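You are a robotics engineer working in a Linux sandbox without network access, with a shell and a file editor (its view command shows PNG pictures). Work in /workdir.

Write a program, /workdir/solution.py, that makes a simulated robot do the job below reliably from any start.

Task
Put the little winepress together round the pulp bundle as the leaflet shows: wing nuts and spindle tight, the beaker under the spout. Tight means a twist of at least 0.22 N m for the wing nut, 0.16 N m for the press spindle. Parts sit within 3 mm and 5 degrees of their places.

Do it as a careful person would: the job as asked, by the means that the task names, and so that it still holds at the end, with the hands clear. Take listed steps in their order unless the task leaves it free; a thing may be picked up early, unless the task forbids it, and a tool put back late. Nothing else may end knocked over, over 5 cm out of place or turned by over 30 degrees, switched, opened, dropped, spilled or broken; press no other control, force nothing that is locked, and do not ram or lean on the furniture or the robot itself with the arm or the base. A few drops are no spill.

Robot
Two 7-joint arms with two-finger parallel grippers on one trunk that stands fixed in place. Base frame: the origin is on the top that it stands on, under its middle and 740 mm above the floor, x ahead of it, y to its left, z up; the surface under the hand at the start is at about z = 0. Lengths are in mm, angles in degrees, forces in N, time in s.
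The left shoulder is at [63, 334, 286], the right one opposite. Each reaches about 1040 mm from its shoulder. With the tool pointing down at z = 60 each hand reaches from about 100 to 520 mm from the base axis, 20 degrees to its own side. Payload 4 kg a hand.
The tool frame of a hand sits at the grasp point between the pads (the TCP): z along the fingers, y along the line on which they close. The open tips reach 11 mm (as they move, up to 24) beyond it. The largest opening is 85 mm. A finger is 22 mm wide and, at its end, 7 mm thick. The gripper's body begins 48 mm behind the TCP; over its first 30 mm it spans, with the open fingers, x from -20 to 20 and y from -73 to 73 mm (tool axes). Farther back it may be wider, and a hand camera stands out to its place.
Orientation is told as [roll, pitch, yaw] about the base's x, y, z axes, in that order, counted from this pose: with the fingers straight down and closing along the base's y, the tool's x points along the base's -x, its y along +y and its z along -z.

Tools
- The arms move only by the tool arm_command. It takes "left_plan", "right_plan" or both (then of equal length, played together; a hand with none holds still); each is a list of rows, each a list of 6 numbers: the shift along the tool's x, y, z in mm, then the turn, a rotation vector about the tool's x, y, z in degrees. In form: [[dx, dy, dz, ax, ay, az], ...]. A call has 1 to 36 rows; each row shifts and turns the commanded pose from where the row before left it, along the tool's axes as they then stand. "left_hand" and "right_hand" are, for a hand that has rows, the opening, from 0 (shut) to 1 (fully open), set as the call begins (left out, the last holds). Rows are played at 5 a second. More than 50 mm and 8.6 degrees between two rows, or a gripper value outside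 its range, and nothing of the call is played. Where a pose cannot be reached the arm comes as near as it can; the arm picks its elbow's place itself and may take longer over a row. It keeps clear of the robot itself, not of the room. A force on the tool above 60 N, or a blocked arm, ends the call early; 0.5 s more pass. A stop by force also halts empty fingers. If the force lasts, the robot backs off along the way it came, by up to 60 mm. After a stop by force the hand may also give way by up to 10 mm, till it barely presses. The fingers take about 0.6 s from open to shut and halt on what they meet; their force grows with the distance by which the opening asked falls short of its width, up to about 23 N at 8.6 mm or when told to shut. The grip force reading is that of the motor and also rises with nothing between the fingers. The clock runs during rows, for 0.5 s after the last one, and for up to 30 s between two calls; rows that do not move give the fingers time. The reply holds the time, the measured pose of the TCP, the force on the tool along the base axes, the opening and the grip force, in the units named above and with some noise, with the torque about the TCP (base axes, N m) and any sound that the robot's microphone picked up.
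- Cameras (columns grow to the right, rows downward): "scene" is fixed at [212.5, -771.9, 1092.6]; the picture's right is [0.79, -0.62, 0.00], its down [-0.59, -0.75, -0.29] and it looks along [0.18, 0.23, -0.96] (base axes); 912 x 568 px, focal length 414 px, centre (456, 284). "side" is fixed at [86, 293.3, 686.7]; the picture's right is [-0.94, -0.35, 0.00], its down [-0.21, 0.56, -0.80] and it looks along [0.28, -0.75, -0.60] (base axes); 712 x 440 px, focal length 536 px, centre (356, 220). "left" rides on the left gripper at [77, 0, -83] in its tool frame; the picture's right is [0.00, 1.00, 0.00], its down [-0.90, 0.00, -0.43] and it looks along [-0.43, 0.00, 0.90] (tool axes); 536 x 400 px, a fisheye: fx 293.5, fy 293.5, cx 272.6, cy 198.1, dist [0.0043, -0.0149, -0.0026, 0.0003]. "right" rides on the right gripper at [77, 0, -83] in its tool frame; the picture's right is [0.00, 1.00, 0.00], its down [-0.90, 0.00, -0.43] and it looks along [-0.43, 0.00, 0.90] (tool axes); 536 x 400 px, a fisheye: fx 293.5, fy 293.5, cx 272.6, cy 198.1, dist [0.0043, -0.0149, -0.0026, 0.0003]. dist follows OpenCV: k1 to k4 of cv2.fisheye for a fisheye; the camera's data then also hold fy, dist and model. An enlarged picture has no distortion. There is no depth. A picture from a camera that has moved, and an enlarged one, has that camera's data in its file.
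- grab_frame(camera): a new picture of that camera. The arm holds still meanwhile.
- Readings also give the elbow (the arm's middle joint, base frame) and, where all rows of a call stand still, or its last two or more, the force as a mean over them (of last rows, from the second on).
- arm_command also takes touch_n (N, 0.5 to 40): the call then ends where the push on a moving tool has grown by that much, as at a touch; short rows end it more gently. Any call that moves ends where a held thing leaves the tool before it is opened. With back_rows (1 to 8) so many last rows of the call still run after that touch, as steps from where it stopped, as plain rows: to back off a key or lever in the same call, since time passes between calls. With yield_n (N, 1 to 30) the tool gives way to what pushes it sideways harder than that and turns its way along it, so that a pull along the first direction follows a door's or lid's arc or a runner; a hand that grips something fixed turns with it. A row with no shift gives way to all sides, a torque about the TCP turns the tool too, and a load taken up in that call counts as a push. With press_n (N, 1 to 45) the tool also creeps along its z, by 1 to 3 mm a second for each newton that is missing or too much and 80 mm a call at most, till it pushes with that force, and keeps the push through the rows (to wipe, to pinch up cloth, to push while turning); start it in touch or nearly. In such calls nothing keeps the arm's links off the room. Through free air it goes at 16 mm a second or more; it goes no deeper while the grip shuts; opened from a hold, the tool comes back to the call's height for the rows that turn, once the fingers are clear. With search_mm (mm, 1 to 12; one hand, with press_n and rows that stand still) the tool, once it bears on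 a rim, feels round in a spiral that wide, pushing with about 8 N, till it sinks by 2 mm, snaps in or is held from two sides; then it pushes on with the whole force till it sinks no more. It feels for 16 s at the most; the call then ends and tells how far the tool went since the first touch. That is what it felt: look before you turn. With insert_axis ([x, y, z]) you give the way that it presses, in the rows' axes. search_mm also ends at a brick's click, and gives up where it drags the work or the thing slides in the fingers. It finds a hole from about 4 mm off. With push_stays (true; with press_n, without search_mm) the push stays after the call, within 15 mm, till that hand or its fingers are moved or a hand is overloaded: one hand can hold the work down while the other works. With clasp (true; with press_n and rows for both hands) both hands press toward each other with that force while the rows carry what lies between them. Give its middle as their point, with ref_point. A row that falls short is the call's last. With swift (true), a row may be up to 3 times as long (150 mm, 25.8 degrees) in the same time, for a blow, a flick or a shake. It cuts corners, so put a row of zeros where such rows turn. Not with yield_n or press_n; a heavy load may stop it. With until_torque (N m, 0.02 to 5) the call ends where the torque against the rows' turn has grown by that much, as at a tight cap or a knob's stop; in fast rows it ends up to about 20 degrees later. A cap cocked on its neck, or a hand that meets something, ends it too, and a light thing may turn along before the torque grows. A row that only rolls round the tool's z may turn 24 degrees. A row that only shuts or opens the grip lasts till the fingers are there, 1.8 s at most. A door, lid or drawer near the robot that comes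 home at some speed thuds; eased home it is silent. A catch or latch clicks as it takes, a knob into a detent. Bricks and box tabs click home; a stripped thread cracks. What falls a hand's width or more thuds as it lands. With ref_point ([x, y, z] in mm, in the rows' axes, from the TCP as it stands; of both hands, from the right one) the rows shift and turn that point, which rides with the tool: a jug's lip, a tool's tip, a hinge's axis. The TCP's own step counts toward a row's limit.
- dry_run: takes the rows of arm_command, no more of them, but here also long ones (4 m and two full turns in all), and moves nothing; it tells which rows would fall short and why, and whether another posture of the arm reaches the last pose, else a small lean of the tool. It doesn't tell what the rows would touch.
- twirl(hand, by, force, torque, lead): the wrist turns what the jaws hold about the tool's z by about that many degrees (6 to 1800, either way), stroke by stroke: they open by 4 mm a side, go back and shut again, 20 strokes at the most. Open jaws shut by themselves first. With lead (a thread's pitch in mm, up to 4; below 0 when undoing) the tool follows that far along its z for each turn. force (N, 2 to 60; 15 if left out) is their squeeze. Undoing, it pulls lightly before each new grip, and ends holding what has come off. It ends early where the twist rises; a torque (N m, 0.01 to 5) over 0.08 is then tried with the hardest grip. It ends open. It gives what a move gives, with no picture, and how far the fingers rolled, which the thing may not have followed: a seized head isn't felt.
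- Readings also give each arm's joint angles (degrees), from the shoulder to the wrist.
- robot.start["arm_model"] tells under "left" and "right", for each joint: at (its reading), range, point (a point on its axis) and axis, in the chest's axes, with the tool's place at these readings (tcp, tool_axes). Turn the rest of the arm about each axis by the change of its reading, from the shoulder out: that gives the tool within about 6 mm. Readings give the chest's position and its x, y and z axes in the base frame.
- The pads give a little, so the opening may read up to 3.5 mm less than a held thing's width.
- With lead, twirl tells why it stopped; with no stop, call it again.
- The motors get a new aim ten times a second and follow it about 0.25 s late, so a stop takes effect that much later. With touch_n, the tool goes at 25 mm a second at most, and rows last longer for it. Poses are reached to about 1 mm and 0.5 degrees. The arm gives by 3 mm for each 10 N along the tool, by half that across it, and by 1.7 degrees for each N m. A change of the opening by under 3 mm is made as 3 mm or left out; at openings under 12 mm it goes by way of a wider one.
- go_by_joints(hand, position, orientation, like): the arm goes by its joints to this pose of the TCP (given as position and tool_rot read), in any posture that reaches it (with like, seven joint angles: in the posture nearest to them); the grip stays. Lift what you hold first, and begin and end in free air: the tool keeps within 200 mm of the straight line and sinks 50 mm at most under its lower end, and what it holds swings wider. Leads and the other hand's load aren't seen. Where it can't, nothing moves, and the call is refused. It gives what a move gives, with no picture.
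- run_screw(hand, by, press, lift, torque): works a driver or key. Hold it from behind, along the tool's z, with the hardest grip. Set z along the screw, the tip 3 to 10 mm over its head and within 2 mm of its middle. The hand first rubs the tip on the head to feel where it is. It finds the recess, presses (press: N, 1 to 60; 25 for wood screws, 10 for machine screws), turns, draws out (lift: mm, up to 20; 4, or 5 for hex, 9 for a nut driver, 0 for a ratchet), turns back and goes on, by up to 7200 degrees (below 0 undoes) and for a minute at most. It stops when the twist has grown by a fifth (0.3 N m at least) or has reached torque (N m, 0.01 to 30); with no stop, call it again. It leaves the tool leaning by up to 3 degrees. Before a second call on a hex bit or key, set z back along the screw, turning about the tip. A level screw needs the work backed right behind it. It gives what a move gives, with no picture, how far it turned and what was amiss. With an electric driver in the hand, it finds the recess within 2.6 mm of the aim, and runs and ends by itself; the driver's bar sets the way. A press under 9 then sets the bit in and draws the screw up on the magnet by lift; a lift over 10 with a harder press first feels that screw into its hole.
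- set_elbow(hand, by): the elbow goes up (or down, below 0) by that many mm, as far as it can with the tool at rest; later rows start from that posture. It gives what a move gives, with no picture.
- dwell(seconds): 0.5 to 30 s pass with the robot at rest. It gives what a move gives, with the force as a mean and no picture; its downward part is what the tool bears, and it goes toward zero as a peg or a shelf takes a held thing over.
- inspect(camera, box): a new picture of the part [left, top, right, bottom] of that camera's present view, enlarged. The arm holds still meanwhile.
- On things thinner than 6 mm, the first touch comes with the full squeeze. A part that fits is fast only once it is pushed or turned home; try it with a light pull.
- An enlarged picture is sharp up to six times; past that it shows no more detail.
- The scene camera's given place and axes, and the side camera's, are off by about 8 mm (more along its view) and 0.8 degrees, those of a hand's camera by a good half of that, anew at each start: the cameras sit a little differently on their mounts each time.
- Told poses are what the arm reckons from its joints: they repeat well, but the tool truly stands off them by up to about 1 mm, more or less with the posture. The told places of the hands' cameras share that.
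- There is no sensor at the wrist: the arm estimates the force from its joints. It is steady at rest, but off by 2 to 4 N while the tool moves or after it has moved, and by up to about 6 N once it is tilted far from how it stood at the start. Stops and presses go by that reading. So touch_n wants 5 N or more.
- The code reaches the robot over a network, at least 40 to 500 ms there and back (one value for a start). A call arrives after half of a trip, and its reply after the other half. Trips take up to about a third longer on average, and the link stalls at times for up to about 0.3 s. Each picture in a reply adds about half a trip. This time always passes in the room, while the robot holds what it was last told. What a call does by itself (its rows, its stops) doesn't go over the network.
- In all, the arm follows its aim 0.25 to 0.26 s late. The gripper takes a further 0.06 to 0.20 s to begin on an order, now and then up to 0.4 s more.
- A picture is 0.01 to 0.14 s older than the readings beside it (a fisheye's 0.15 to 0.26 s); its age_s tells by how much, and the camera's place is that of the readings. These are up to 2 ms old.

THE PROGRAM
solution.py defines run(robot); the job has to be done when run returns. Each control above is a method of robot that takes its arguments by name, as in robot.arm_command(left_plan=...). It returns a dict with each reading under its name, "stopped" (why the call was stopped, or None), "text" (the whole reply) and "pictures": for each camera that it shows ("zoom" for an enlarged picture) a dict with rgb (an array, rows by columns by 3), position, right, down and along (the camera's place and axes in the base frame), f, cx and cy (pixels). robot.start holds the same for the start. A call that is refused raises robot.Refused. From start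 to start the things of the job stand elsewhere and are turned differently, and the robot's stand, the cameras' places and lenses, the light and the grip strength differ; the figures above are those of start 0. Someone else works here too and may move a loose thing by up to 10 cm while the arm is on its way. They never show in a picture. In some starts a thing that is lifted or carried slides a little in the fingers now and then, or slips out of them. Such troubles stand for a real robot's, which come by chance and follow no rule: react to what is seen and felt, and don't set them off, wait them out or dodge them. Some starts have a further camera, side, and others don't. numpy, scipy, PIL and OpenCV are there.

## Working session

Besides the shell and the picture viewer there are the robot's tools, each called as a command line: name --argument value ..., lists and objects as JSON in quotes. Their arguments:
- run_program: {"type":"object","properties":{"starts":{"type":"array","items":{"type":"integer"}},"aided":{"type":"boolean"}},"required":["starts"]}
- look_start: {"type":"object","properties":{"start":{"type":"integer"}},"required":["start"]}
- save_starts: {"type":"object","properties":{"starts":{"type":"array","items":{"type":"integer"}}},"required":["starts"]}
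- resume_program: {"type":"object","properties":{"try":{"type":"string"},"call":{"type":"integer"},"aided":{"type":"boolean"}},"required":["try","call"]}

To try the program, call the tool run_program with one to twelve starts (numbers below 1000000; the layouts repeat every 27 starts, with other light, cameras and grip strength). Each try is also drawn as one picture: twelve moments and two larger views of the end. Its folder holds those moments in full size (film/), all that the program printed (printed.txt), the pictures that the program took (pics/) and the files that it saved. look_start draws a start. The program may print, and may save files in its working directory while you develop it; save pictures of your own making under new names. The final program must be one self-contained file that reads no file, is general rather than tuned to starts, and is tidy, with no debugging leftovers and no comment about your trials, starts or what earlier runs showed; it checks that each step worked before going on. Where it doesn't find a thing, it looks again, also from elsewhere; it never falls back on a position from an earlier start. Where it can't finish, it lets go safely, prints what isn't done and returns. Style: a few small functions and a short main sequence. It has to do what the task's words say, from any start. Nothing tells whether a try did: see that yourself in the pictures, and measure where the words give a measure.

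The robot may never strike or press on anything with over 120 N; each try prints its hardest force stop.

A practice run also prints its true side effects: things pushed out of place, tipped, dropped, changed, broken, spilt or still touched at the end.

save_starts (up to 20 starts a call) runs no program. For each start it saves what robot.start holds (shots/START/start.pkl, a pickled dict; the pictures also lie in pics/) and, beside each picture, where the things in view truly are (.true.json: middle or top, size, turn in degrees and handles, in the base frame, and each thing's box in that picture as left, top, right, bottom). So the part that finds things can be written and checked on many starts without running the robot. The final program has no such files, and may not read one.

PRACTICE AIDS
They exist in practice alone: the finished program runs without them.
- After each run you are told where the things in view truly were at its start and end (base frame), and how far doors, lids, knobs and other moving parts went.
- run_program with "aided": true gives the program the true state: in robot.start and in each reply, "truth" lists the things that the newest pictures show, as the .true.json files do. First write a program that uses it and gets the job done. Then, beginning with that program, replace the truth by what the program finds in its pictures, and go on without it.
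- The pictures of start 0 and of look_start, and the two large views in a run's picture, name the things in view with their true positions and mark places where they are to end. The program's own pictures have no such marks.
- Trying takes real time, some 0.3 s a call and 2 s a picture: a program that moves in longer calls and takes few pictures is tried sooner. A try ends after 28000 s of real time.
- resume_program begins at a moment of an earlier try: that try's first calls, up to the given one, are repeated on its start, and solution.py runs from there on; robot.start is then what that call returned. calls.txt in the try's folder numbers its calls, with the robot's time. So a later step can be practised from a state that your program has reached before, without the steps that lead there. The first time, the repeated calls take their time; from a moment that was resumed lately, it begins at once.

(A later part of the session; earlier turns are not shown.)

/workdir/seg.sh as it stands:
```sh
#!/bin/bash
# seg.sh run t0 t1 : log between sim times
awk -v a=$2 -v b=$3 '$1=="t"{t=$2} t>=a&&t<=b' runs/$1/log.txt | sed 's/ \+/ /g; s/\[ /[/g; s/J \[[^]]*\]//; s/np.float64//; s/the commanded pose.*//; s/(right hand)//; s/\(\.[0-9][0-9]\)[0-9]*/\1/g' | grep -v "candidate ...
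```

```bash
cd /workdir && cp -r src src_042 2>/dev/null; ls; wc -l src/*.py; ./seg.sh 042_start124 560 720 220 | head -80
```

```text
__pycache__
all_truth.txt
an.py
build.py
cases.pkl
cases.py
dv.py
e1.py
e10.py
e11.py
e12.py
e13.py
e14.py
e15.py
e16.py
e2.py
e3.py
e4.py
e5.py
e6.py
e7.py
e8.py
e9.py
ed.py
fit001.jpg
fit002.jpg
fit003.jpg
fit004.jpg
fit005.jpg
fit006.jpg
fit007.jpg
fit008.jpg
fit009.jpg
fit010.jpg
fit011.jpg
fit012.jpg
fit013.jpg
fit014.jpg
fit015.jpg
fit016.jpg
fit017.jpg
fit018.jpg
fit019.jpg
fit020.jpg
fit021.jpg
fit022.jpg
fit023.jpg
fit024.jpg
fit025.jpg
fit026.jpg
fit027.jpg
fit028.jpg
fit029.jpg
fit030.jpg
fit031.jpg
fit032.jpg
fit033.jpg
fit034.jpg
fit035.jpg
fit036.jpg
fit037.jpg
fit038.jpg
fit039.jpg
fit040.jpg
fit041.jpg
fit042.jpg
fit043.jpg
fit044.jpg
fit045.jpg
fit046.jpg
fit047.jpg
fit048.jpg
fit049.jpg
fit050.jpg
fit051.jpg
fit052.jpg
fit053.jpg
fit054.jpg
fitlab.py
fits.py
g1.py
g2.py
g3.py
g4.py
geo.py
hp.py
ld.py
lg.sh
lib0.py
lib1.py
mk.py
mont.py
my
o1.txt
o2.txt
pb.py
pics
runs
samples.py
seg.sh
shots
slips.py
solution.py
src
src_026
src_030
src_033
src_034
src_035
src_036
src_042
st.py
start0
t1.py
t10.py
t11.py
t12.py
t13.py
t14.py
t15.py
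t16.py
t17.py
t18.py
t19.py
t2.py
t20.py
t21.py
t22.py
t23.py
t24.py
t25.py
t26.py
t27.py
t28.py
t29.py
t3.py
t30.py
t31.py
t32.py
t33.py
t34.py
t35.py
t36.py
t37.py
t38.py
t4.py
t5.py
t6.py
t7.py
t8.py
t9.py
tb.py
tc.py
tcol.py
td.py
te.py
tf.py
th.py
th2.py
th3.py
tj.py
tk.py
tp.py
ts.py
tsp.py
tsp2.py
tt.py
tv.py
x1.py
x2.py
x3.py
x4.py
x5.py
x6.py
x7.py
x_drop.py
x_feel.py
x_nudge.py
xd.py
   76 src/10_geometry.py
  185 src/20_shapes.py
  191 src/30_vision.py
  185 src/35_parts.py
  223 src/40_motion.py
  319 src/50_bench.py
  137 src/55_grips.py
  326 src/60_work.py
   22 src/dev.py
 1664 total

 t 560.0 21 [204.9 -737.3 49.5 0.6 -45.3 -113.5] err [-0.5 -0.4 -0.2 0.2 0. 0. ] F [-2.2, -2.3, 1.9] Tz -0.08 w 45.8  
ELBOW 129 567.1
 t 565.1 0 elbow [205.8 -737.4 49.3 0.6 -45.3 -113.5] err [-0.1 0.4 -0.2 0.2 0. 0. ] F [-2.9, -1.7, 1.7] Tz 0.11 w 45.8  
hold nut 0.41 moved [-0. -0.1 -0.1 -0.4 -0.3 -0.1] fit119
 t 566.6 2 [205.4 -737.3 48.9 0.7 -44.8 -113.6] err [0.1 0.2 -0.2 -0.1 0.2 -0. ] F [-2.2, -1.5, 1.5] Tz -0.07 w 45.8  
 t 569.0 6 {'touch_n': 8} [205.1 -737.6 23.3 0.6 -44.8 -113.6] err [-4.7 0.1 -4.4 0. 0.2 -0. ] F [-2.5, -1.9, 4.0] Tz -0.09 w 45.8  stopped in row 6 : the force on the tool changed by as much as was asked; 
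put short by [0.4 -0.3 0.8 -0.1 0.2 -0.1] -0.8
 t 570.1 1 {'right_hand': 0.69} [205.1 -737.5 23.1 0.6 -44.8 -113.6] err [0.1 0.1 0.2 0. 0.2 -0. ] F [-2.0, -2.0, 3.1] Tz -0.07 w 58.4  
 t 572.3 7 [211.1 -722.5 94.3 0.7 -44.7 -113.6] err [0.1 -0.2 -0.6 -0.1 0.3 -0. ] F [-1.6, -2.4, 1.3] Tz -0.1 w 58.4  
 t 573.6 1 {'right_hand': 1.0} [211.3 -722.6 94. 0.7 -44.8 -113.6] err [0.3 -0. -0.4 -0.1 0.2 -0. ] F [-1.3, -2.4, 1.4] Tz -0.1 w 85.0  
grip nut direct 0.35 [199.3 -749.8 26.7 -0. -0. 150. ] 18.8
ELBOW 65 568.1
 t 575.3 0 elbow [211.1 -723.3 93.7 0.7 -44.8 -113.6] err [-0. 0.1 0.3 -0.1 0.2 -0. ] F [-1.7, -1.6, 1.7] Tz 0.06 w 85.0  right hand out of reach, approached as far as the arm can: row 1
 t 579.5 15 {'right_hand': 1.0} [198.8 -750.1 81.4 -0.2 -0.1 150.1] err [-0.4 0.5 0.3 0.2 -0.1 -0.1] F [-0.9, -0.7, 0.8] Tz -0.23 w 85.0  
ELBOW 91 625.0
 t 581.9 0 elbow [199.1 -750.1 81.6 -0.1 -0.1 150.2] err [-0.1 0.3 0.1 0.1 -0.1 -0.2] F [-0.1, -1.8, -0.2] Tz -0.09 w 85.0  
locate nut 0.49 [200.2 -751.1 -0.4 -0.4 -0.4 -23.4] moved [1.4 -0.7 -0.4 -0.3 -0.4 6.6] fit120
 t 583.7 3 [200.6 -750.5 81.1 0. 0.4 156.5] err [0. -0.4 0.3 0.1 0.3 -0.1] F [0.1, -0.3, 1.0] Tz -0.12 w 85.0  
locate nut 0.54 [199.9 -751.2 -0.7 0. -0.4 -23.1] moved [-0.2 -0.2 -0.3 0.4 -0. 0.3] fit121
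 t 585.6 3 [199.4 -751.7 81.2 0.1 -0.4 156.7] err [-0.2 0.2 0.1 0. -0.1 0.1] F [0.0, -0.7, 1.0] Tz -0.19 w 85.0  
 t 587.1 1 {'right_hand': 0.37} [199.4 -751.6 81.2 0.1 -0.4 156.7] err [-0.2 0.1 0.1 0. -0.1 0.1] F [0.1, -0.7, 1.2] Tz -0.19 w 31.5  
 t 590.2 8 {'touch_n': 10} [199.4 -751.9 26.4 0.2 -0.4 156.7] err [-0.1 0.4 -0.1 -0.1 -0.1 0.1] F [0.0, -1.5, 1.4] Tz -0.18 w 31.5  
 t 591.8 1 {'right_hand': 0.0} [199.4 -751.7 26. 0.1 -0.4 156.7] err [-0.2 0.2 0.3 0. -0.1 0.1] F [0.0, -1.6, 1.2] Tz -0.18 w 18.9  
 t 594.1 8 [199.2 -751.1 76.4 0.1 -0.4 156.8] err [-0.6 -0.3 -0.1 0. -0.1 0. ] F [0.2, -2.1, -0.5] Tz -0.14 w 18.9  
hold nut 0.49 moved [0.7 -0.1 -1.1 -0.1 0.2 0.1] fit122
 t 598.9 16 [381.4 -414.9 248.4 -0.3 -1. 165.8] err [-0.6 -0. -0.1 0.3 0.1 -0. ] F [0.1, -1.0, 0.8] Tz -0.21 w 18.9  
hold nut 0.43 moved [0.1 0. -0.1 -0.3 0. 0.1] fit123
press 0.47 moved [-0.3 0.5 -0.7 -0. 0. 0.1] fit124
 t 600.6 2 [382.9 -414.9 246.7 0.2 -1.2 165.8] err [-0.3 -0.2 0.7 -0.2 0.1 0.1] F [-0.7, -1.1, 1.7] Tz -0.2 w 18.9  
 t 603.0 5 {'touch_n': 8} [383.4 -413.9 222.9 0.1 -1.1 165.8] err [-0.2 -1.3 -5.5 -0.1 0.2 0.1] F [-0.4, -1.2, 0.0] Tz -0.14 w 18.9  stopped in row 5 : the force on the tool changed by as much as was asked; 
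put short by [0.5 -1.1 -0.4 -0.4 0. 0.1] 0.4
 t 604.1 1 {'right_hand': 0.37} [382.9 -414.9 223.1 0.1 -1.1 165.8] err [-0.3 -0.2 -0.3 -0.1 0.2 0.1] F [-0.6, -0.9, 0.2] Tz -0.15 w 31.8  
 t 606.0 6 [382.8 -415.4 278.7 0.1 -1.1 165.8] err [-0.3 0.4 -0.9 -0.1 0.2 0.1] F [-0.5, -0.8, -0.2] Tz -0.14 w 31.8  
 t 607.4 1 {'right_hand': 1.0} [382.9 -415.4 278.3 0.1 -1.1 165.8] err [-0.2 0.3 -0.5 -0.1 0.2 0.1] F [-0.6, -0.9, -0.3] Tz -0.14 w 85.0  
locate nut 0.49 [383.7 -414.3 197.6 -0.1 -0.1 -14.8] moved [0.1 0. 0.6 -0.1 -0.1 -0.7] fit125
press 0.47 moved [-0. -0.3 0.4 -0. -0. -0.1] fit126
offset nut [0.4 0. 0. ] 0.2 0.1
STATE nut0 t 607.4
grip nut stop 0.2 [506.7 -544.8 20.4 0. -0. 148.1] 46
 t 612.7 9 {'right_hand': 1.0} [506.6 -545.2 75.5 0. -0. 148. ] err [0.1 0.3 -0.1 -0. 0. 0.1] F [0.8, -1.1, 1.2] Tz -0.13 w 85.0  
locate nut 0.51 [519.1 -552.5 9.4 90.2 -0.8 -123.9] moved [0. 1. 0.9 -0.6 -2. -3.5] fit127
 t 614.5 3 [506.2 -543.7 77.4 0. -0. 146.3] err [-0.1 0.3 -0.9 -0. 0. -0.2] F [-0.2, -1.3, 0.4] Tz -0.17 w 85.0  
locate nut 0.53 [519.3 -552.4 9.2 90.1 -1.2 -123.5] moved [-0.2 -0.1 -0.1 -0.1 0.4 0.4] fit128
 t 616.4 3 [506.2 -543.6 76.3 0. -0. 146.3] err [-0.3 0.2 -0.7 -0. 0. -0. ] F [0.1, -1.6, 0.6] Tz -0.14 w 85.0  
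 t 617.7 1 {'right_hand': 0.69} [506.2 -543.6 76.3 0. -0. 146.3] err [-0.3 0.2 -0.7 -0. 0. -0. ] F [-0.1, -1.7, 0.5] Tz -0.14 w 59.1  
 t 620.9 8 {'touch_n': 10} [506.5 -543.5 20.9 0. -0. 146.3] err [-0.1 -0.1 -0.3 -0. 0. -0. ] F [-0.6, -0.9, 1.4] Tz -0.15 w 59.1  
 t 622.7 1 {'right_hand': 0.0} [506.7 -543.6 21.6 0. -0. 146.3] err [0.1 -0.1 -1. -0. 0. -0. ] F [-0.8, -1.1, 0.7] Tz -0.24 w 45.5  
 t 625.0 8 [505.8 -543.2 71. 0. -0. 146.3] err [-0.9 0.1 -0.4 -0. 0. -0. ] F [0.7, -1.0, -0.3] Tz -0.12 w 45.5  
hold nut 0.48 moved [0.1 -1.1 -0.1 1. 0.3 -0.1] fit129
 t 629.6 20 [224.1 -740.7 160.4 -0.5 -0.6 65.7] err [-17.1 -17.9 -111.4 0.3 -0.3 -5.9] F [0.0, -0.8, -0.1] Tz -0.17 w 0.0  heard: thud | stopped in row 15 : the held thing left the tool; 
TROUBLE stopped in row 15 : the held thing left the tool; 
SEARCH nut
 t 633.9 12 {'right_hand': 1.0} [158.6 -696.8 400.2 -0.1 15. 14.9] err [-0.2 0.2 -0.3 0.1 -0. 0.1] F [0.7, -2.1, 0.8] Tz -0.13 w 85.0  heard: thud, thud
 t 636.5 6 {'right_hand': 1.0} [314.6 -611.4 400. 0. 15.2 42. ] err [-0.9 0.5 -0.2 -0. 0.2 -0. ] F [-0.9, -1.1, 1.2] Tz -0.1 w 85.0  
 t 639.2 6 {'right_hand': 1.0} [415.5 -465.9 400.1 0. 15. 68.9] err [-0.5 -0.6 -0.2 -0. -0. 0.1] F [-1.6, -1.7, 0.9] Tz -0.09 w 85.0  
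 t 641.8 6 {'right_hand': 1.0} [438.6 -290. 399.7 0. 15.1 95.8] err [-0.3 -0.7 0.2 -0.1 0.1 0.2] F [-1.0, -1.2, 1.6] Tz -0.12 w 85.0  
 t 644.4 6 {'right_hand': 1.0} [379. -123.2 399.7 0.2 15.1 122.8] err [0.2 -0.2 0.4 -0.2 0.1 0.2] F [-0.4, -0.3, 1.0] Tz -0.33 w 85.0  
 t 647.1 6 {'right_hand': 1.0} [250. -1. 400.1 0.3 15.1 150. ] err [0.1 0.1 -0.1 -0.3 0.1 0. ] F [0.0, -2.0, 0.3] Tz -0.21 w 85.0  
 t 668.8 26 {'right_hand': 1.0} [171. 54.8 349.3 -0.1 15.1 -15.9] err [-0.8 0.4 0.5 0.1 0.1 -0.1] F [0.3, -1.7, 1.7] Tz -0.09 w 85.0  
 t 671.6 7 {'right_hand': 1.0} [333.6 -37.9 350.2 -0.2 14.9 -43.2] err [-0.8 0.2 -0.4 0.2 -0.1 0.2] F [0.5, -0.8, 1.1] Tz -0.1 w 85.0  
 t 674.5 7 {'right_hand': 1.0} [436.3 -193.4 349.6 -0.1 15. -70.1] err [-0.4 0.3 0.3 0.1 0. 0.1] F [1.1, -2.0, 0.1] Tz -0.03 w 85.0  
 t 677.3 7 {'right_hand': 1.0} [456.8 -379.1 350. 0.1 15. -96.8] err [-0.4 -0.2 -0.1 -0. 0. -0.2] F [1.4, -1.7, 0.2] Tz -0.05 w 85.0  
 t 680.2 7 {'right_hand': 1.0} [392. -553.6 349.7 -0.1 15. -124.1] err [0.2 0.3 0.4 0.1 0. 0.1] F [1.2, -0.8, 0.5] Tz -0.15 w 85.0  
 t 683.0 7 {'right_hand': 1.0} [254. -679.6 349.8 -0.1 14.8 -150.9] err [0.2 -0.2 0.3 0.1 -0.2 -0.1] F [0.9, 0.3, 0.9] Tz -0.3 w 85.0  
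 t 686.0 7 {'right_hand': 1.0} [73.8 -729.2 350.3 -0.1 15. -178.2] err [-0.1 -0.6 -0.4 0. 0. 0.2] F [1.1, 0.8, 0.0] Tz -0.26 w 85.0  
grip nut stop 2.72 [228. -734. 161.8 0. 45. 65.9] 46
 t 699.2 17 {'right_hand': 1.0} [228.2 -733.4 217. -0.2 45.1 65.9] err [-0.3 0. -0.5 0.2 0.1 0. ] F [-3.1, -3.5, 2.8] Tz -0.11 w 85.0  
ELBOW 155 679.0
 t 704.2 0 elbow [228.1 -733.7 216.8 -0.1 45.2 65.9] err [-0.2 -0. -0.2 0.1 0.2 0. ] F [-2.2, -1.0, 2.6] Tz 0.01 w 85.0  
locate nut 0.16 [223.3 -780. 149.7 98.3 19.1 -175.9] moved [-14.5 1.6 -20.9 3.5 26.5 -20.3] fit130
 t 708.7 12 {'right_hand': 1.0} [232.3 -759.4 247.3 0. -10. 120.1] err [-0.1 -0.4 -0.8 -0. 0. -0.1] F [1.4, -1.5, 1.1] Tz -0.1 w 85.0  
SCAN nut 0.03 [0.] [284.2 -779.3 9.4 90.1 1.9 -94. ] fit131
SEARCH nut
 t 714.2 16 {'right_hand': 1.0} [158.4 -696.6 400.3 -0. 14.8 15.2] err [-0.1 0.4 -0.4 0. -0.2 -0.2] F [-0.2, -3.0, 0.2] Tz -0.25 w 85.0  
 t 716.9 6 {'right_hand': 1.0} [314.6 -612.3 400.4 0. 15.2 42. ] err [-0.2 -0.2 -0.4 -0. 0.2 -0. ] F [-1.5, -2.3, 2.8] Tz -0.15 w 85.0  
 t 719.7 6 {'right_hand': 1.0} [415.2 -465.7 399.4 0.1 15.1 68.9] err [-0.8 -0.2 0.4 -0.1 0.1 0.1] F [-1.2, -1.2, 1.3] Tz -0.16 w 85.0  
```

```bash
cd /workdir && ls runs | tail -14; ls runs/042_start124 runs/042_start124/film | head -40; cat src/55_grips.py
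```

```text
041_start117
041_start118
042_start113
042_start119
042_start120
042_start121
042_start122
042_start123
042_start124
042_start125
042_start126
042_start127
042_start128
042_start129
runs/042_start124:
calls.txt
film
film.png
fit001.jpg
fit002.jpg
fit003.jpg
fit004.jpg
fit005.jpg
fit006.jpg
fit007.jpg
fit008.jpg
fit009.jpg
fit010.jpg
fit011.jpg
fit012.jpg
fit013.jpg
fit014.jpg
fit015.jpg
fit016.jpg
fit017.jpg
fit018.jpg
fit019.jpg
fit020.jpg
fit021.jpg
fit022.jpg
fit023.jpg
fit024.jpg
fit025.jpg
fit026.jpg
fit027.jpg
fit028.jpg
fit029.jpg
fit030.jpg
fit031.jpg
fit032.jpg
fit033.jpg
fit034.jpg
fit035.jpg
fit036.jpg


# ---------------------------------------------------------------- choosing grips

CLEARANCE = 13  # by so much the fingers open wider than a part, to take it and to let it go
HOVER = 55  # the hand looks at a part from this far above its grip

Grip = namedtuple('Grip', 'cost T width job seat')  # a tool pose, and the seat of the job that it is good for


class Job:
    """The poses in which a part may end; it is lowered into them from rise above.

    They ride with the press unless they are on_table. The part may be let go from drop above them,
    or where it stops within depth of them (within sure, unless it was felt in), and has to sit no more
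    than within to their side. A loose part can be slid about there.
    """

    def __init__(self, seats, rise, depth, sure=None, within=3, drop=0, loose=False, on_table=False):
        self.seats, self.rise, self.depth, self.sure = np.array(seats), rise, depth, sure or depth
        self.within, self.drop, self.loose, self.on_table = within, drop, loose, on_table

    def frame(self, bench):
        return np.eye(4) if self.on_table else bench.base.X


def grips(kind, pinches, X):
    """The tool poses from which a part at X can be pinched, each with the width to expect."""
    for frame, width, depth, most in pinches:
        C = X @ frame
        for side, lean in product((1, -1) if abs(C[2, 1]) < 0.45 else (), range(-most, most + 1, 5)):
            level = pose(*C[:3, 3], bearing(side * C[:3, 1]) - 90)
            sin, cos = abs(np.sin(np.radians(lean))), np.cos(np.radians(lean))
            x = min(0.15 * abs(lean), 11 - depth * sin)  # towards the lower corner of the leaning pad
            z = finger_reach(width) - (depth - (11 - x) * sin) / cos
            T = level @ pose(pitch=lean) @ DOWN @ pose(x * np.sign(lean), 0, -z)
            sight = (C - T @ View.mount)[:3, 3]
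            if abs(sight @ X[:3, 2]) <= np.cos(np.radians(kind.askance)) * norm(sight):
                yield T, width


def effort(T, room, width, aside, rise):
    """How awkward it is to work at tool poses T and to get away from them; infinite where it can't be done."""
    cost = strain(T) + 0.5 * strain(aside @ raised(T, rise)) + ((180 - tilt(T)) / 45) ** 2
    cost[tilt(T) < 112] = np.inf
    points, fine = np.vstack([gripper(round(w)).skin for w in (width, width + CLEARANCE)]), np.isfinite(cost)
    tips, body, T = points[points[:, 2] > -12], points[points[:, 2] <= -12], T[fine]
    barred = (room.hits(raised(T, 8), tips) | room.hits(raised(T, -3), body)
              | room.hits(aside @ raised(T, HOVER - 3), gripper(85).skin))
    arm = np.linspace(SHOULDER, (T @ pose(z=-HAND))[:, :3, 3], 16)[5:]
    close = room.hits(T, body[body[:, 2] < -45], wide=True) + 2 * (arm[..., 2] - 55 < room.height(arm, True)).any(0)
    cost[fine] += np.where(barred, np.inf, close)
    return cost


def easiest_seat(bench, job, hold, width, room):
    """The cost of the easiest seat of a job for a part that is held like that, and that seat."""
    key = job, width, *hold.round(2).flat
    if key not in room.easiest:
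        goals = raised(job.frame(bench) @ job.seats, job.drop)
        T = goals @ inv(hold)
        costs = effort(T, room, width, bench.aside(goals[0]), job.rise) + abs(joints(T)[6]) / 300
        costs += 2 * job.on_table * (np.maximum(strain(T), strain(raised(T, job.rise))) > 0.6)  # the hold may shift
        room.easiest[key] = costs.min(), job.seats[costs.argmin()]
    return room.easiest[key]


def best_grip(bench, part, X, job, room):
    """The easiest grip that takes a part from X to a seat of the job; grips tried before count as harder."""
    kind, best = part.kind, Grip(np.inf, None, None, job, None)
    options = list(grips(kind, kind.pinches + kind.weak * job.on_table, X))
    for width in dict.fromkeys(width for _, width in options):
        T = np.array([T for T, w in options if w == width])
        cost = effort(T, room, width, bench.aside(X), HOVER) + norm(gap(bench.hand.aim, T)[:, 3:], axis=1) / 300
        cost += sum(norm(gap(failed, T)[:, 3:], axis=1) < 12 for failed in part.tried)
        for i in np.argsort(cost):
            if cost[i] < best.cost:
                more, seat = easiest_seat(bench, job, inv(T[i]) @ X, width, room)
                best = min(best, Grip(cost[i] + more, T[i], width, job, seat), key=lambda grip: grip.cost)
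        if best.cost < np.inf:
            break
    return best


def stops(bench, part, room):
    """Where a part can be set down to be gripped anew: first upright, then lying."""
    def on_table(rest):
        poses = [pose(*spot[:2], 0, yaw) @ rest
                 for spot in (part.centre, *vacated, *bench.open_spots) for yaw in range(0, 360, 30)]
        free = [X for X in poses if not room.hits(raised(X, 16), skin, wide=True)]
        return Job(free[:48], 25, 8, drop=2, on_table=True)

    kind, skin = part.kind, part.kind.shape.skin
    vacated = [X[:3, 3] for name in ('hoop', 'follower', 'beam') for X in bench.all(name)[0].homes]
    upright = [on_table(pose())]
    if kind.name == 'stave':
        pockets = [X for pocket in POCKETS for X in spun(bench.all('rack')[0].X @ pocket, 180)]
        upright.insert(0, Job([X for X in pockets if not room.hits(raised(X, 35), skin)], 35, 10, on_table=True))
    if kind.name == 'spindle':
        upright = [Job(spun(bench.all('block')[0].X @ IN_BLOCK[0], 30), 45, 14, on_table=True)]
    lying = [on_table(rest) for rest in kind.rests + kind.falls if tilt(rest) > 45]
    return [stop for stop in upright + lying if len(stop.seats)]


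def plan_drag(bench, part, room):
    """The tool pose at which to touch a part on its top, and the shift that takes it most into the open."""
    def crowding(shift):
        way = placed(step(np.outer(np.arange(1, 7) / 6, gap(np.eye(4), shift))), skin + (0, 0, 3))
        return (5 * (way[..., 2] < room.height(way)).mean() + (way[-1, :, 2] + 13 < room.height(way[-1], True)).mean()
                + abs(norm(way[-1, :, :2].mean(0) - SHOULDER[:2]) - 400) / 500)

    skin, ends = part.skin, np.ptp(part.kind.shape.skin, axis=0)
    along = part.X[:2, ends.argmax()] * max(0, ends.max() / 2 - 15)
    T = np.array([pose(*part.centre[:2] + share * along, skin[:, 2].max(), yaw, lean) @ DOWN @ pose(z=-finger_reach(0))
                  for share, yaw, lean in product((0, 1, -1), range(0, 360, 20), (0, 15, -15, 30, -30))])
    first = effort(T, room, 0, np.eye(4), HOVER) + np.arange(len(T)) / len(T) / 5
    for shift in sorted((pose(*way) for way in circle(70, 0, corners=16)), key=crowding)[:6]:
        costs = first + effort(shift @ T, room, 0, np.eye(4), HOVER)
        if np.isfinite(costs).any():
            return T[costs.argmin()], shift
    raise Lost(f'the {part.kind.name} lies out of reach')


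def plan(bench, part, job):
    """The grip for the job itself, or else for a stop on the way to it; None if there is neither."""
    room = Room(bench.things(part))
    grip = best_grip(bench, part, part.X, job, room)
    for stop in stops(bench, part, room) if grip.T is None else ():
        costs = np.min([[best_grip(bench, part, X, onward, room).cost + 5 * (onward is not job) for X in stop.seats]
                        for onward in {job, grip.job}], axis=0)
        if np.isfinite(costs).any():
            stop.seats = stop.seats[costs < costs.min() + 0.7]
            grip = best_grip(bench, part, part.X, stop, room)
        if grip.T is not None:
            break
    log('grip', part.kind.name, 'direct' if grip.job is job else 'stop', round(grip.cost, 2), None if grip.T is None else show(grip.T @ DOWN), grip.width)  #dev
    return None if grip.T is None else grip
```

```bash
cd /workdir && cat src/60_work.py
```

```text
# ---------------------------------------------------------------- picking and placing

def hover(bench, part, grip):
    """Go above a part, for the grip like that one which suits it as it is now seen. Returns that grip."""
    kind, X = part.kind, raised(part.X, grip.job.drop / 2 * (part.X[2, 3] > 100))  # the hoop, but no stave with it
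    poses = [T for T, width in grips(kind, kind.pinches + kind.weak, X) if width == grip.width]
    T = min(poses, key=lambda T: norm(gap(grip.T, T) * (0.2, 0.2, 0.2, 1, 1, 1)), default=grip.T)
    bench.hand.move(bench.hand.toward(bench.aside(X) @ raised(T, HOVER)), wait=2)
    return grip._replace(T=T)


def drag(bench, part):
    """Draw a part on the table into the open, with the shut fingertips pressed on its top."""
    hand, room = bench.hand, Room(bench.things(part))
    T, shift = plan_drag(bench, part, room)
    log('DRAG', show(T @ DOWN), shift[:2, 3])  #dev
    bench.travel(raised(T, HOVER), 0)
    if hand.move(raised(T, -8), 10, touch_n=6):
        hand.press(line(hand.aim, shift @ hand.aim, 6))
        part.X = shift @ part.X
    hand.move(raised(hand.aim, HOVER), 20)
    hand.grip(85)


def approach(bench, part, job):
    """Hover over a part until two looks agree on its place. Returns the grip for it."""
    for _ in range(3):
        grip = plan(bench, part, job)
        if grip is None:
            break
        part.tried.append(grip.T)
        bench.travel(bench.aside(part.X) @ raised(grip.T, HOVER), 85)
        for look in range(4):
            before, seen = part.centre, bench.sight(part, 2 if look else 4)
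            shift = norm(part.centre[:2] - before[:2])
            if not seen or shift > 10:
                break
            grip = hover(bench, part, grip)
            if look and shift < 2.5:
                return grip
    if bench.seek(part) < 25 and part.centre[2] < 40:
        drag(bench, part)
    raise Failed(f'the {part.kind.name} cannot be gripped where it lies')


def close_on(bench, part, grip):
    """From its hover, bring the fingers down round a part and shut them. If they miss it, they go back."""
    hand, aside = bench.hand, bench.aside(part.X)
    hand.grip(grip.width + CLEARANCE)
    hand.play(through(way_out(inv(aside) @ raised(hand.aim, -HOVER), aside, 15, HOVER)[::-1], 10), touch_n=10)
    caught = hand.at[2, 3] < grip.T[2, 3] + 5 and abs(hand.grip(0) - grip.width) < 4
    if not caught:
        bench.let_go(part, grip.width + CLEARANCE)
    return caught


def pick(bench, part, grip):
    """From its hover, take hold of a part, lift it, and see that it has come along as it should."""
    hand, aside = bench.hand, bench.aside(part.X)
    if not close_on(bench, part, grip):
        if len(part.tried) % 3 == 0:  # what was taken for it may be something else
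            bench.search(part)
        raise Failed(f'the fingers missed the {part.kind.name}')
    bench.held, bench.hold, bench.pinched = part, inv(hand.at) @ part.X, hand.width
    if part.X[2, 3] < 20:
        part.homes.append(part.X)
    slowly = through(way_out(hand.aim, aside, 4, 20), 5)
    hand.play([*slowly, *line(slowly[-1], raised(slowly[-1], max(30, np.ptp(part.skin[:, 2]) - 8)), 20)])
    bench.check_grip()
    if not bench.check_hold(bench.look(placed(hand.at @ bench.hold, part.kind.shape.skin))):
        raise Failed(f'the {part.kind.name} is not held as it should be')


def lower(hand, end, job, aside):
    """Bring the hand down to end, feeling for the way in if need be. Returns whether it has got there."""
    T = hand.toward(end)
    corners = way_out(T, aside, 4, job.rise)[:0:-1]
    if hand.move(corners[0], wait=1):
        return False
    hand.play(through([*corners, raised(T, -5 - job.drop)], 10), touch_n=8)
    touch, home = raised(hand.aim, 2), hand.at[2, 3] < end[2, 3] + job.sure
    log('put', 'short by', gap(end, hand.at), round(hand.at[2, 3] - end[2, 3], 1))  #dev
    for _ in range(3):  # the crossbeam may find one stud at a time
        if home or aside[:2, 3].any() or not hand.feel():
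            break
        home = hand.at[2, 3] < end[2, 3] + job.depth
    if hand.at[2, 3] < touch[2, 3] - 4: log('put', 'short by', gap(end, hand.at), round(hand.at[2, 3] - end[2, 3], 1))  #dev
    if home and norm((hand.at - end)[:2, 3]) < 8:
        return True
    hand.play(through([hand.aim, touch, aside @ raised(T, touch[2, 3] - T[2, 3]), corners[0]], 10))
    return False


def line_up(bench, job, seat):
    """Hover over a seat of a job until a look finds the held part right above it."""
    def above():
        X = job.frame(bench) @ seat
        return bench.aside(X) @ raised(X, job.drop + job.rise) @ inv(bench.hold)

    kind = bench.held.kind
    for _ in range(3):
        bench.travel(above())
        bench.check_grip()
        places = bench.hand.at @ bench.hold, job.frame(bench) @ seat
        view = bench.look(np.vstack([placed(X, kind.shape.skin) for X in places]))
        if not (bench.check_hold(view) or job.on_table):
            break
        seen = job.on_table or bench.check_stand(bench.base, view) or bench.check_stand(bench.base, bench.look())
        if not seen and bench.search(bench.base) < 8:
            raise Failed('the press does not show clearly')
        if norm(gap(bench.hand.at, above())) < 8:
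            return
    raise Failed(f'the {kind.name} has slid in the fingers')


def put(bench, job, seat):
    """Lower the held part onto a seat of a job and let go."""
    part = bench.held
    for _ in range(2):
        line_up(bench, job, seat)
        X = job.frame(bench) @ seat
        if lower(bench.hand, raised(X, job.drop) @ inv(bench.hold), job, bench.aside(X)):
            bench.let_go(part, bench.pinched + CLEARANCE)
            part.X = X
            return
    raise Failed(f'the {part.kind.name} does not go into its place')


def set_aside(bench):
    """Put the held part down, back where it came from if that can be done."""
    hand, part = bench.hand, bench.held
    room = Room(bench.things(part))
    for stop in (Job(part.homes[-1:], 35, 10, on_table=True), *stops(bench, part, room)):
        with suppress(Failed):
            if bench.held and len(stop.seats):
                bench.check_grip()
                cost, seat = easiest_seat(bench, stop, bench.hold, bench.pinched, room)
                if cost < np.inf:
                    put(bench, stop, seat)
    if bench.held:
        hand.move(raised(hand.aim, 20 - hand.aim[2, 3]), 20, touch_n=6)
        bench.let_go(part, bench.pinched + CLEARANCE)


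def offset(bench, part, seat, within):
    """How far to the side of its seat on the press a part is seen; infinite unless it is upright and down."""
    view = bench.look(np.vstack([part.skin, placed(bench.base.X, circle(70, 70))]))
    if bench.locate(part, view, 2, 1.5):
        bench.check_stand(bench.base, view, part)
        shift, ray = part.centre - part.kind.centre(bench.base.X @ seat), part.centre - view.camera[:3, 3]
        log('offset', part.kind.name, shift - ray * shift[2] / min(ray[2], -0.6 * norm(ray)), shift[2].round(1), round(tilt(part.X), 1))  #dev
        if abs(shift[2]) < 4 and tilt(part.X) < 1.6 * within:
            return shift[:2] - ray[:2] * shift[2] / min(ray[2], -0.6 * norm(ray))  # its distance shows least well
    return np.full(2, np.inf)


def nudge(bench, part, grip, beyond):
    """Take hold of a part that stands on the press below the hand, and slide it onto its seat and so far beyond."""
    hand = bench.hand
    log('NUDGE', beyond)  #dev
    if not close_on(bench, part, hover(bench, part, grip._replace(T=hand.aim))):
        return
    for _ in range(3):
        shift = offset(bench, part, grip.seat, grip.job.within) - beyond
        if not 1 < norm(shift) < 12:
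            break
        before = hand.at
        hand.move(pose(*-shift) @ hand.aim, 2, wait=1)
        part.X = hand.at @ inv(before) @ part.X
    bench.let_go(part, grip.width + CLEARANCE)


def settle(bench, part, grip):
    """See that a part sits on its seat; one that stands loose there is nudged to its middle."""
    job, beyond = grip.job, np.zeros(2)
    shift = offset(bench, part, grip.seat, job.within)
    for near in (1.7, 2.1, 2.5) * job.loose:
        if near < norm(shift) < 12:
            nudge(bench, part, grip, beyond)
            shift = offset(bench, part, grip.seat, job.within)
            beyond = -0.7 * shift.clip(-3, 3)  # it may creep back as it is let go
    if norm(shift) > job.within:
        raise Failed(f'the {part.kind.name} sits badly')
    part.done, part.seat = True, grip.seat


def install(bench, part, job):
    """Bring a part to one of the seats of a job and see that it sits there."""
    trouble = Failed(f'the {part.kind.name} cannot be brought upright')
    for _ in range(10):
        try:
            grip = approach(bench, part, job)
            pick(bench, part, grip)
            put(bench, grip.job, grip.seat)
            if grip.job is job:
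                return settle(bench, part, grip)
            part.tried.clear()
        except Lost:
            raise
        except Failed as error:
            log('TROUBLE', error)  #dev
            trouble = error
            if bench.held:
                set_aside(bench)
    raise trouble


def fit_all(bench, name, every, **way):
    """Put each part of a kind on a free seat, turned by any multiple of every; one that fails gets a later turn."""
    queue = sorted(bench.all(name), key=lambda part: norm(part.X[:2, 3] - SHOULDER[:2]))
    for part in queue:
        taken = [other.seat for other in bench.all(name) if other.done]
        free = [seat for seat in SEATS[name] if all(norm((seat - X)[:2, 3]) > 15 for X in taken)]
        try:
            install(bench, part, Job(np.concatenate([spun(seat, every) for seat in free]), **way))
            state(bench, name + str(len(taken)))  #dev
        except Failed:
            log('REQUEUE')  #dev
            if queue.count(part) > 1:
                raise
            queue.append(part)


# ---------------------------------------------------------------- tightening

TIGHT = 0.4  # N m; more than is asked, since the twist is read only roughly


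def straddle(bench, part, tips, hub, wide):
    """Bring the open fingers down beside the hub of a nut or the spindle, their tips at that height."""
    def over_hub():
        return spun(pose(*part.X[:2, 3], tips + finger_reach(hub), bearing(part.X[:3, 0])), 180) @ DOWN

    hand = bench.hand
    bench.travel(raised(min(over_hub(), key=lambda T: abs(joints(T)[6] - 15)), HOVER), 85)
    if not bench.locate(part, bench.look(part.skin)):
        raise Failed(f'the {part.kind.name} does not show on the press')
    T = min(over_hub(), key=lambda T: norm(gap(hand.aim, T)))
    hand.move(hand.toward(raised(T, HOVER)), wait=2, width=wide)
    if hand.move(raised(hand.aim, -HOVER), 10, touch_n=10) and hand.at[2, 3] > T[2, 3] + 3:
        bench.let_go(part, wide)
        raise Failed(f'the fingers do not get round the {part.kind.name}')


def screw_down(hand, hub, wide, pitch, travel):
    """Turn what is between the fingers, half a turn at a time. Returns whether it has come tight."""
    idle, height = [hand.twist], hand.aim[2, 3]
    for stroke in range(22):
        free = hand.at
        if abs(hand.grip(0) - hub) > 5:
            return False
        start, turn, nearly = hand.at, joints(hand.aim)[6] + 90, (stroke + 2.5) * pitch / 2 > travel
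        stopped = hand.roll(turn, 7 if nearly else 12, pitch * turn / 360, until_torque=0.35)
        log('stroke', stroke, round(turn), hand.twist, bool(stopped))  #dev
        for _ in range(14 if stopped else 0):
            hand.roll(3.5, 2)
            log('prove', round(hand.twist - np.median(idle), 2), hand.width)  #dev
            if hand.twist - np.median(idle) > TIGHT:
                return True
        shift = ((start + hand.at) / 2 - free)[:2, 3]  # a hand that is off the axis is drawn round it
        if turn > 150 and not stopped and 0.8 < norm(shift) < 6:
            log('recentre', shift)  #dev
            hand.move(pose(*shift) @ hand.aim)
        back = 180 if joints(hand.aim)[6] < -30 else 0
        hand.roll(-back, 18, hand.aim[2, 3] - height, wait=3, width=wide)
        idle.append(hand.twist)
    return False


def tighten(bench, name, tips, hub, pitch, travel):
    """Screw each part of a kind down by travel, until it is tight, and see that it has gone down."""
    for part in bench.all(name):
        wide, seat = 2 * part.kind.shape.skin[:, 0].max() + 14, raised(part.seat, -travel)
        for _ in range(3):
            straddle(bench, part, tips, hub, wide)
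            tight = screw_down(bench.hand, hub, wide, pitch, travel)
            part.X = pose(*bench.hand.at[:2, 3], seat[2, 3], bearing(bench.hand.at[:3, 0]) + 25 * tight)
            bench.let_go(part, wide)
            if norm(offset(bench, part, seat, 4)) < 8 and tight:
                break
        else:
            raise Failed(f'the {name} does not come tight')
        state(bench, 'tight' + name + str(bench.all(name).index(part)))  #dev


# ---------------------------------------------------------------- the job

def withdraw(bench):
    """Put down what the hand still holds, and take the hand clear."""
    if bench.held:
        set_aside(bench)
    with suppress(Failed):
        bench.travel(min(lookouts(False), key=lambda T: norm(gap(bench.hand.aim, T))), 85)


STEPS = (
    ('finding the parts', Bench.survey),
    ('bundle', partial(fit_all, name='bundle', every=15, rise=50, depth=10, loose=True)),
    ('staves', partial(fit_all, name='stave', every=180, rise=105, depth=7)),
    ('hoop', partial(fit_all, name='hoop', every=15, rise=38, depth=4, drop=6.5, loose=True)),
    ('follower', partial(fit_all, name='follower', every=15, rise=60, depth=12, loose=True)),
    ('crossbeam', partial(fit_all, name='beam', every=180, rise=45, depth=6)),
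    ('wing nuts', partial(fit_all, name='nut', every=15, rise=25, depth=2.5, sure=0.8)),
    ('tightening the wing nuts', partial(tighten, name='nut', tips=193, hub=18.5, pitch=1.25, travel=7.5)),
    ('spindle', partial(fit_all, name='spindle', every=15, rise=45, depth=5.5, within=5)),
    ('tightening the spindle', partial(tighten, name='spindle', tips=203, hub=21, pitch=1.75, travel=10.5)),
    ('beaker', partial(fit_all, name='beaker', every=15, rise=70, depth=6, loose=True)),
)


def run(robot):
    _LOG[0] = None; _KEEP.clear()  #dev
    bench = Bench(robot)
    for number, (_, action) in enumerate(STEPS):
        try:
            action(bench)
            if number == 0: state(bench, 'survey')  #dev
        except (Failed, robot.Refused) as error:
            log('GAVE UP', error)  #dev
            print(f'Stopped: {error}. Not done:', ', '.join(name for name, _ in STEPS[number:]))
            break
    else:
        print('The winepress is together.')
    withdraw(bench)
```

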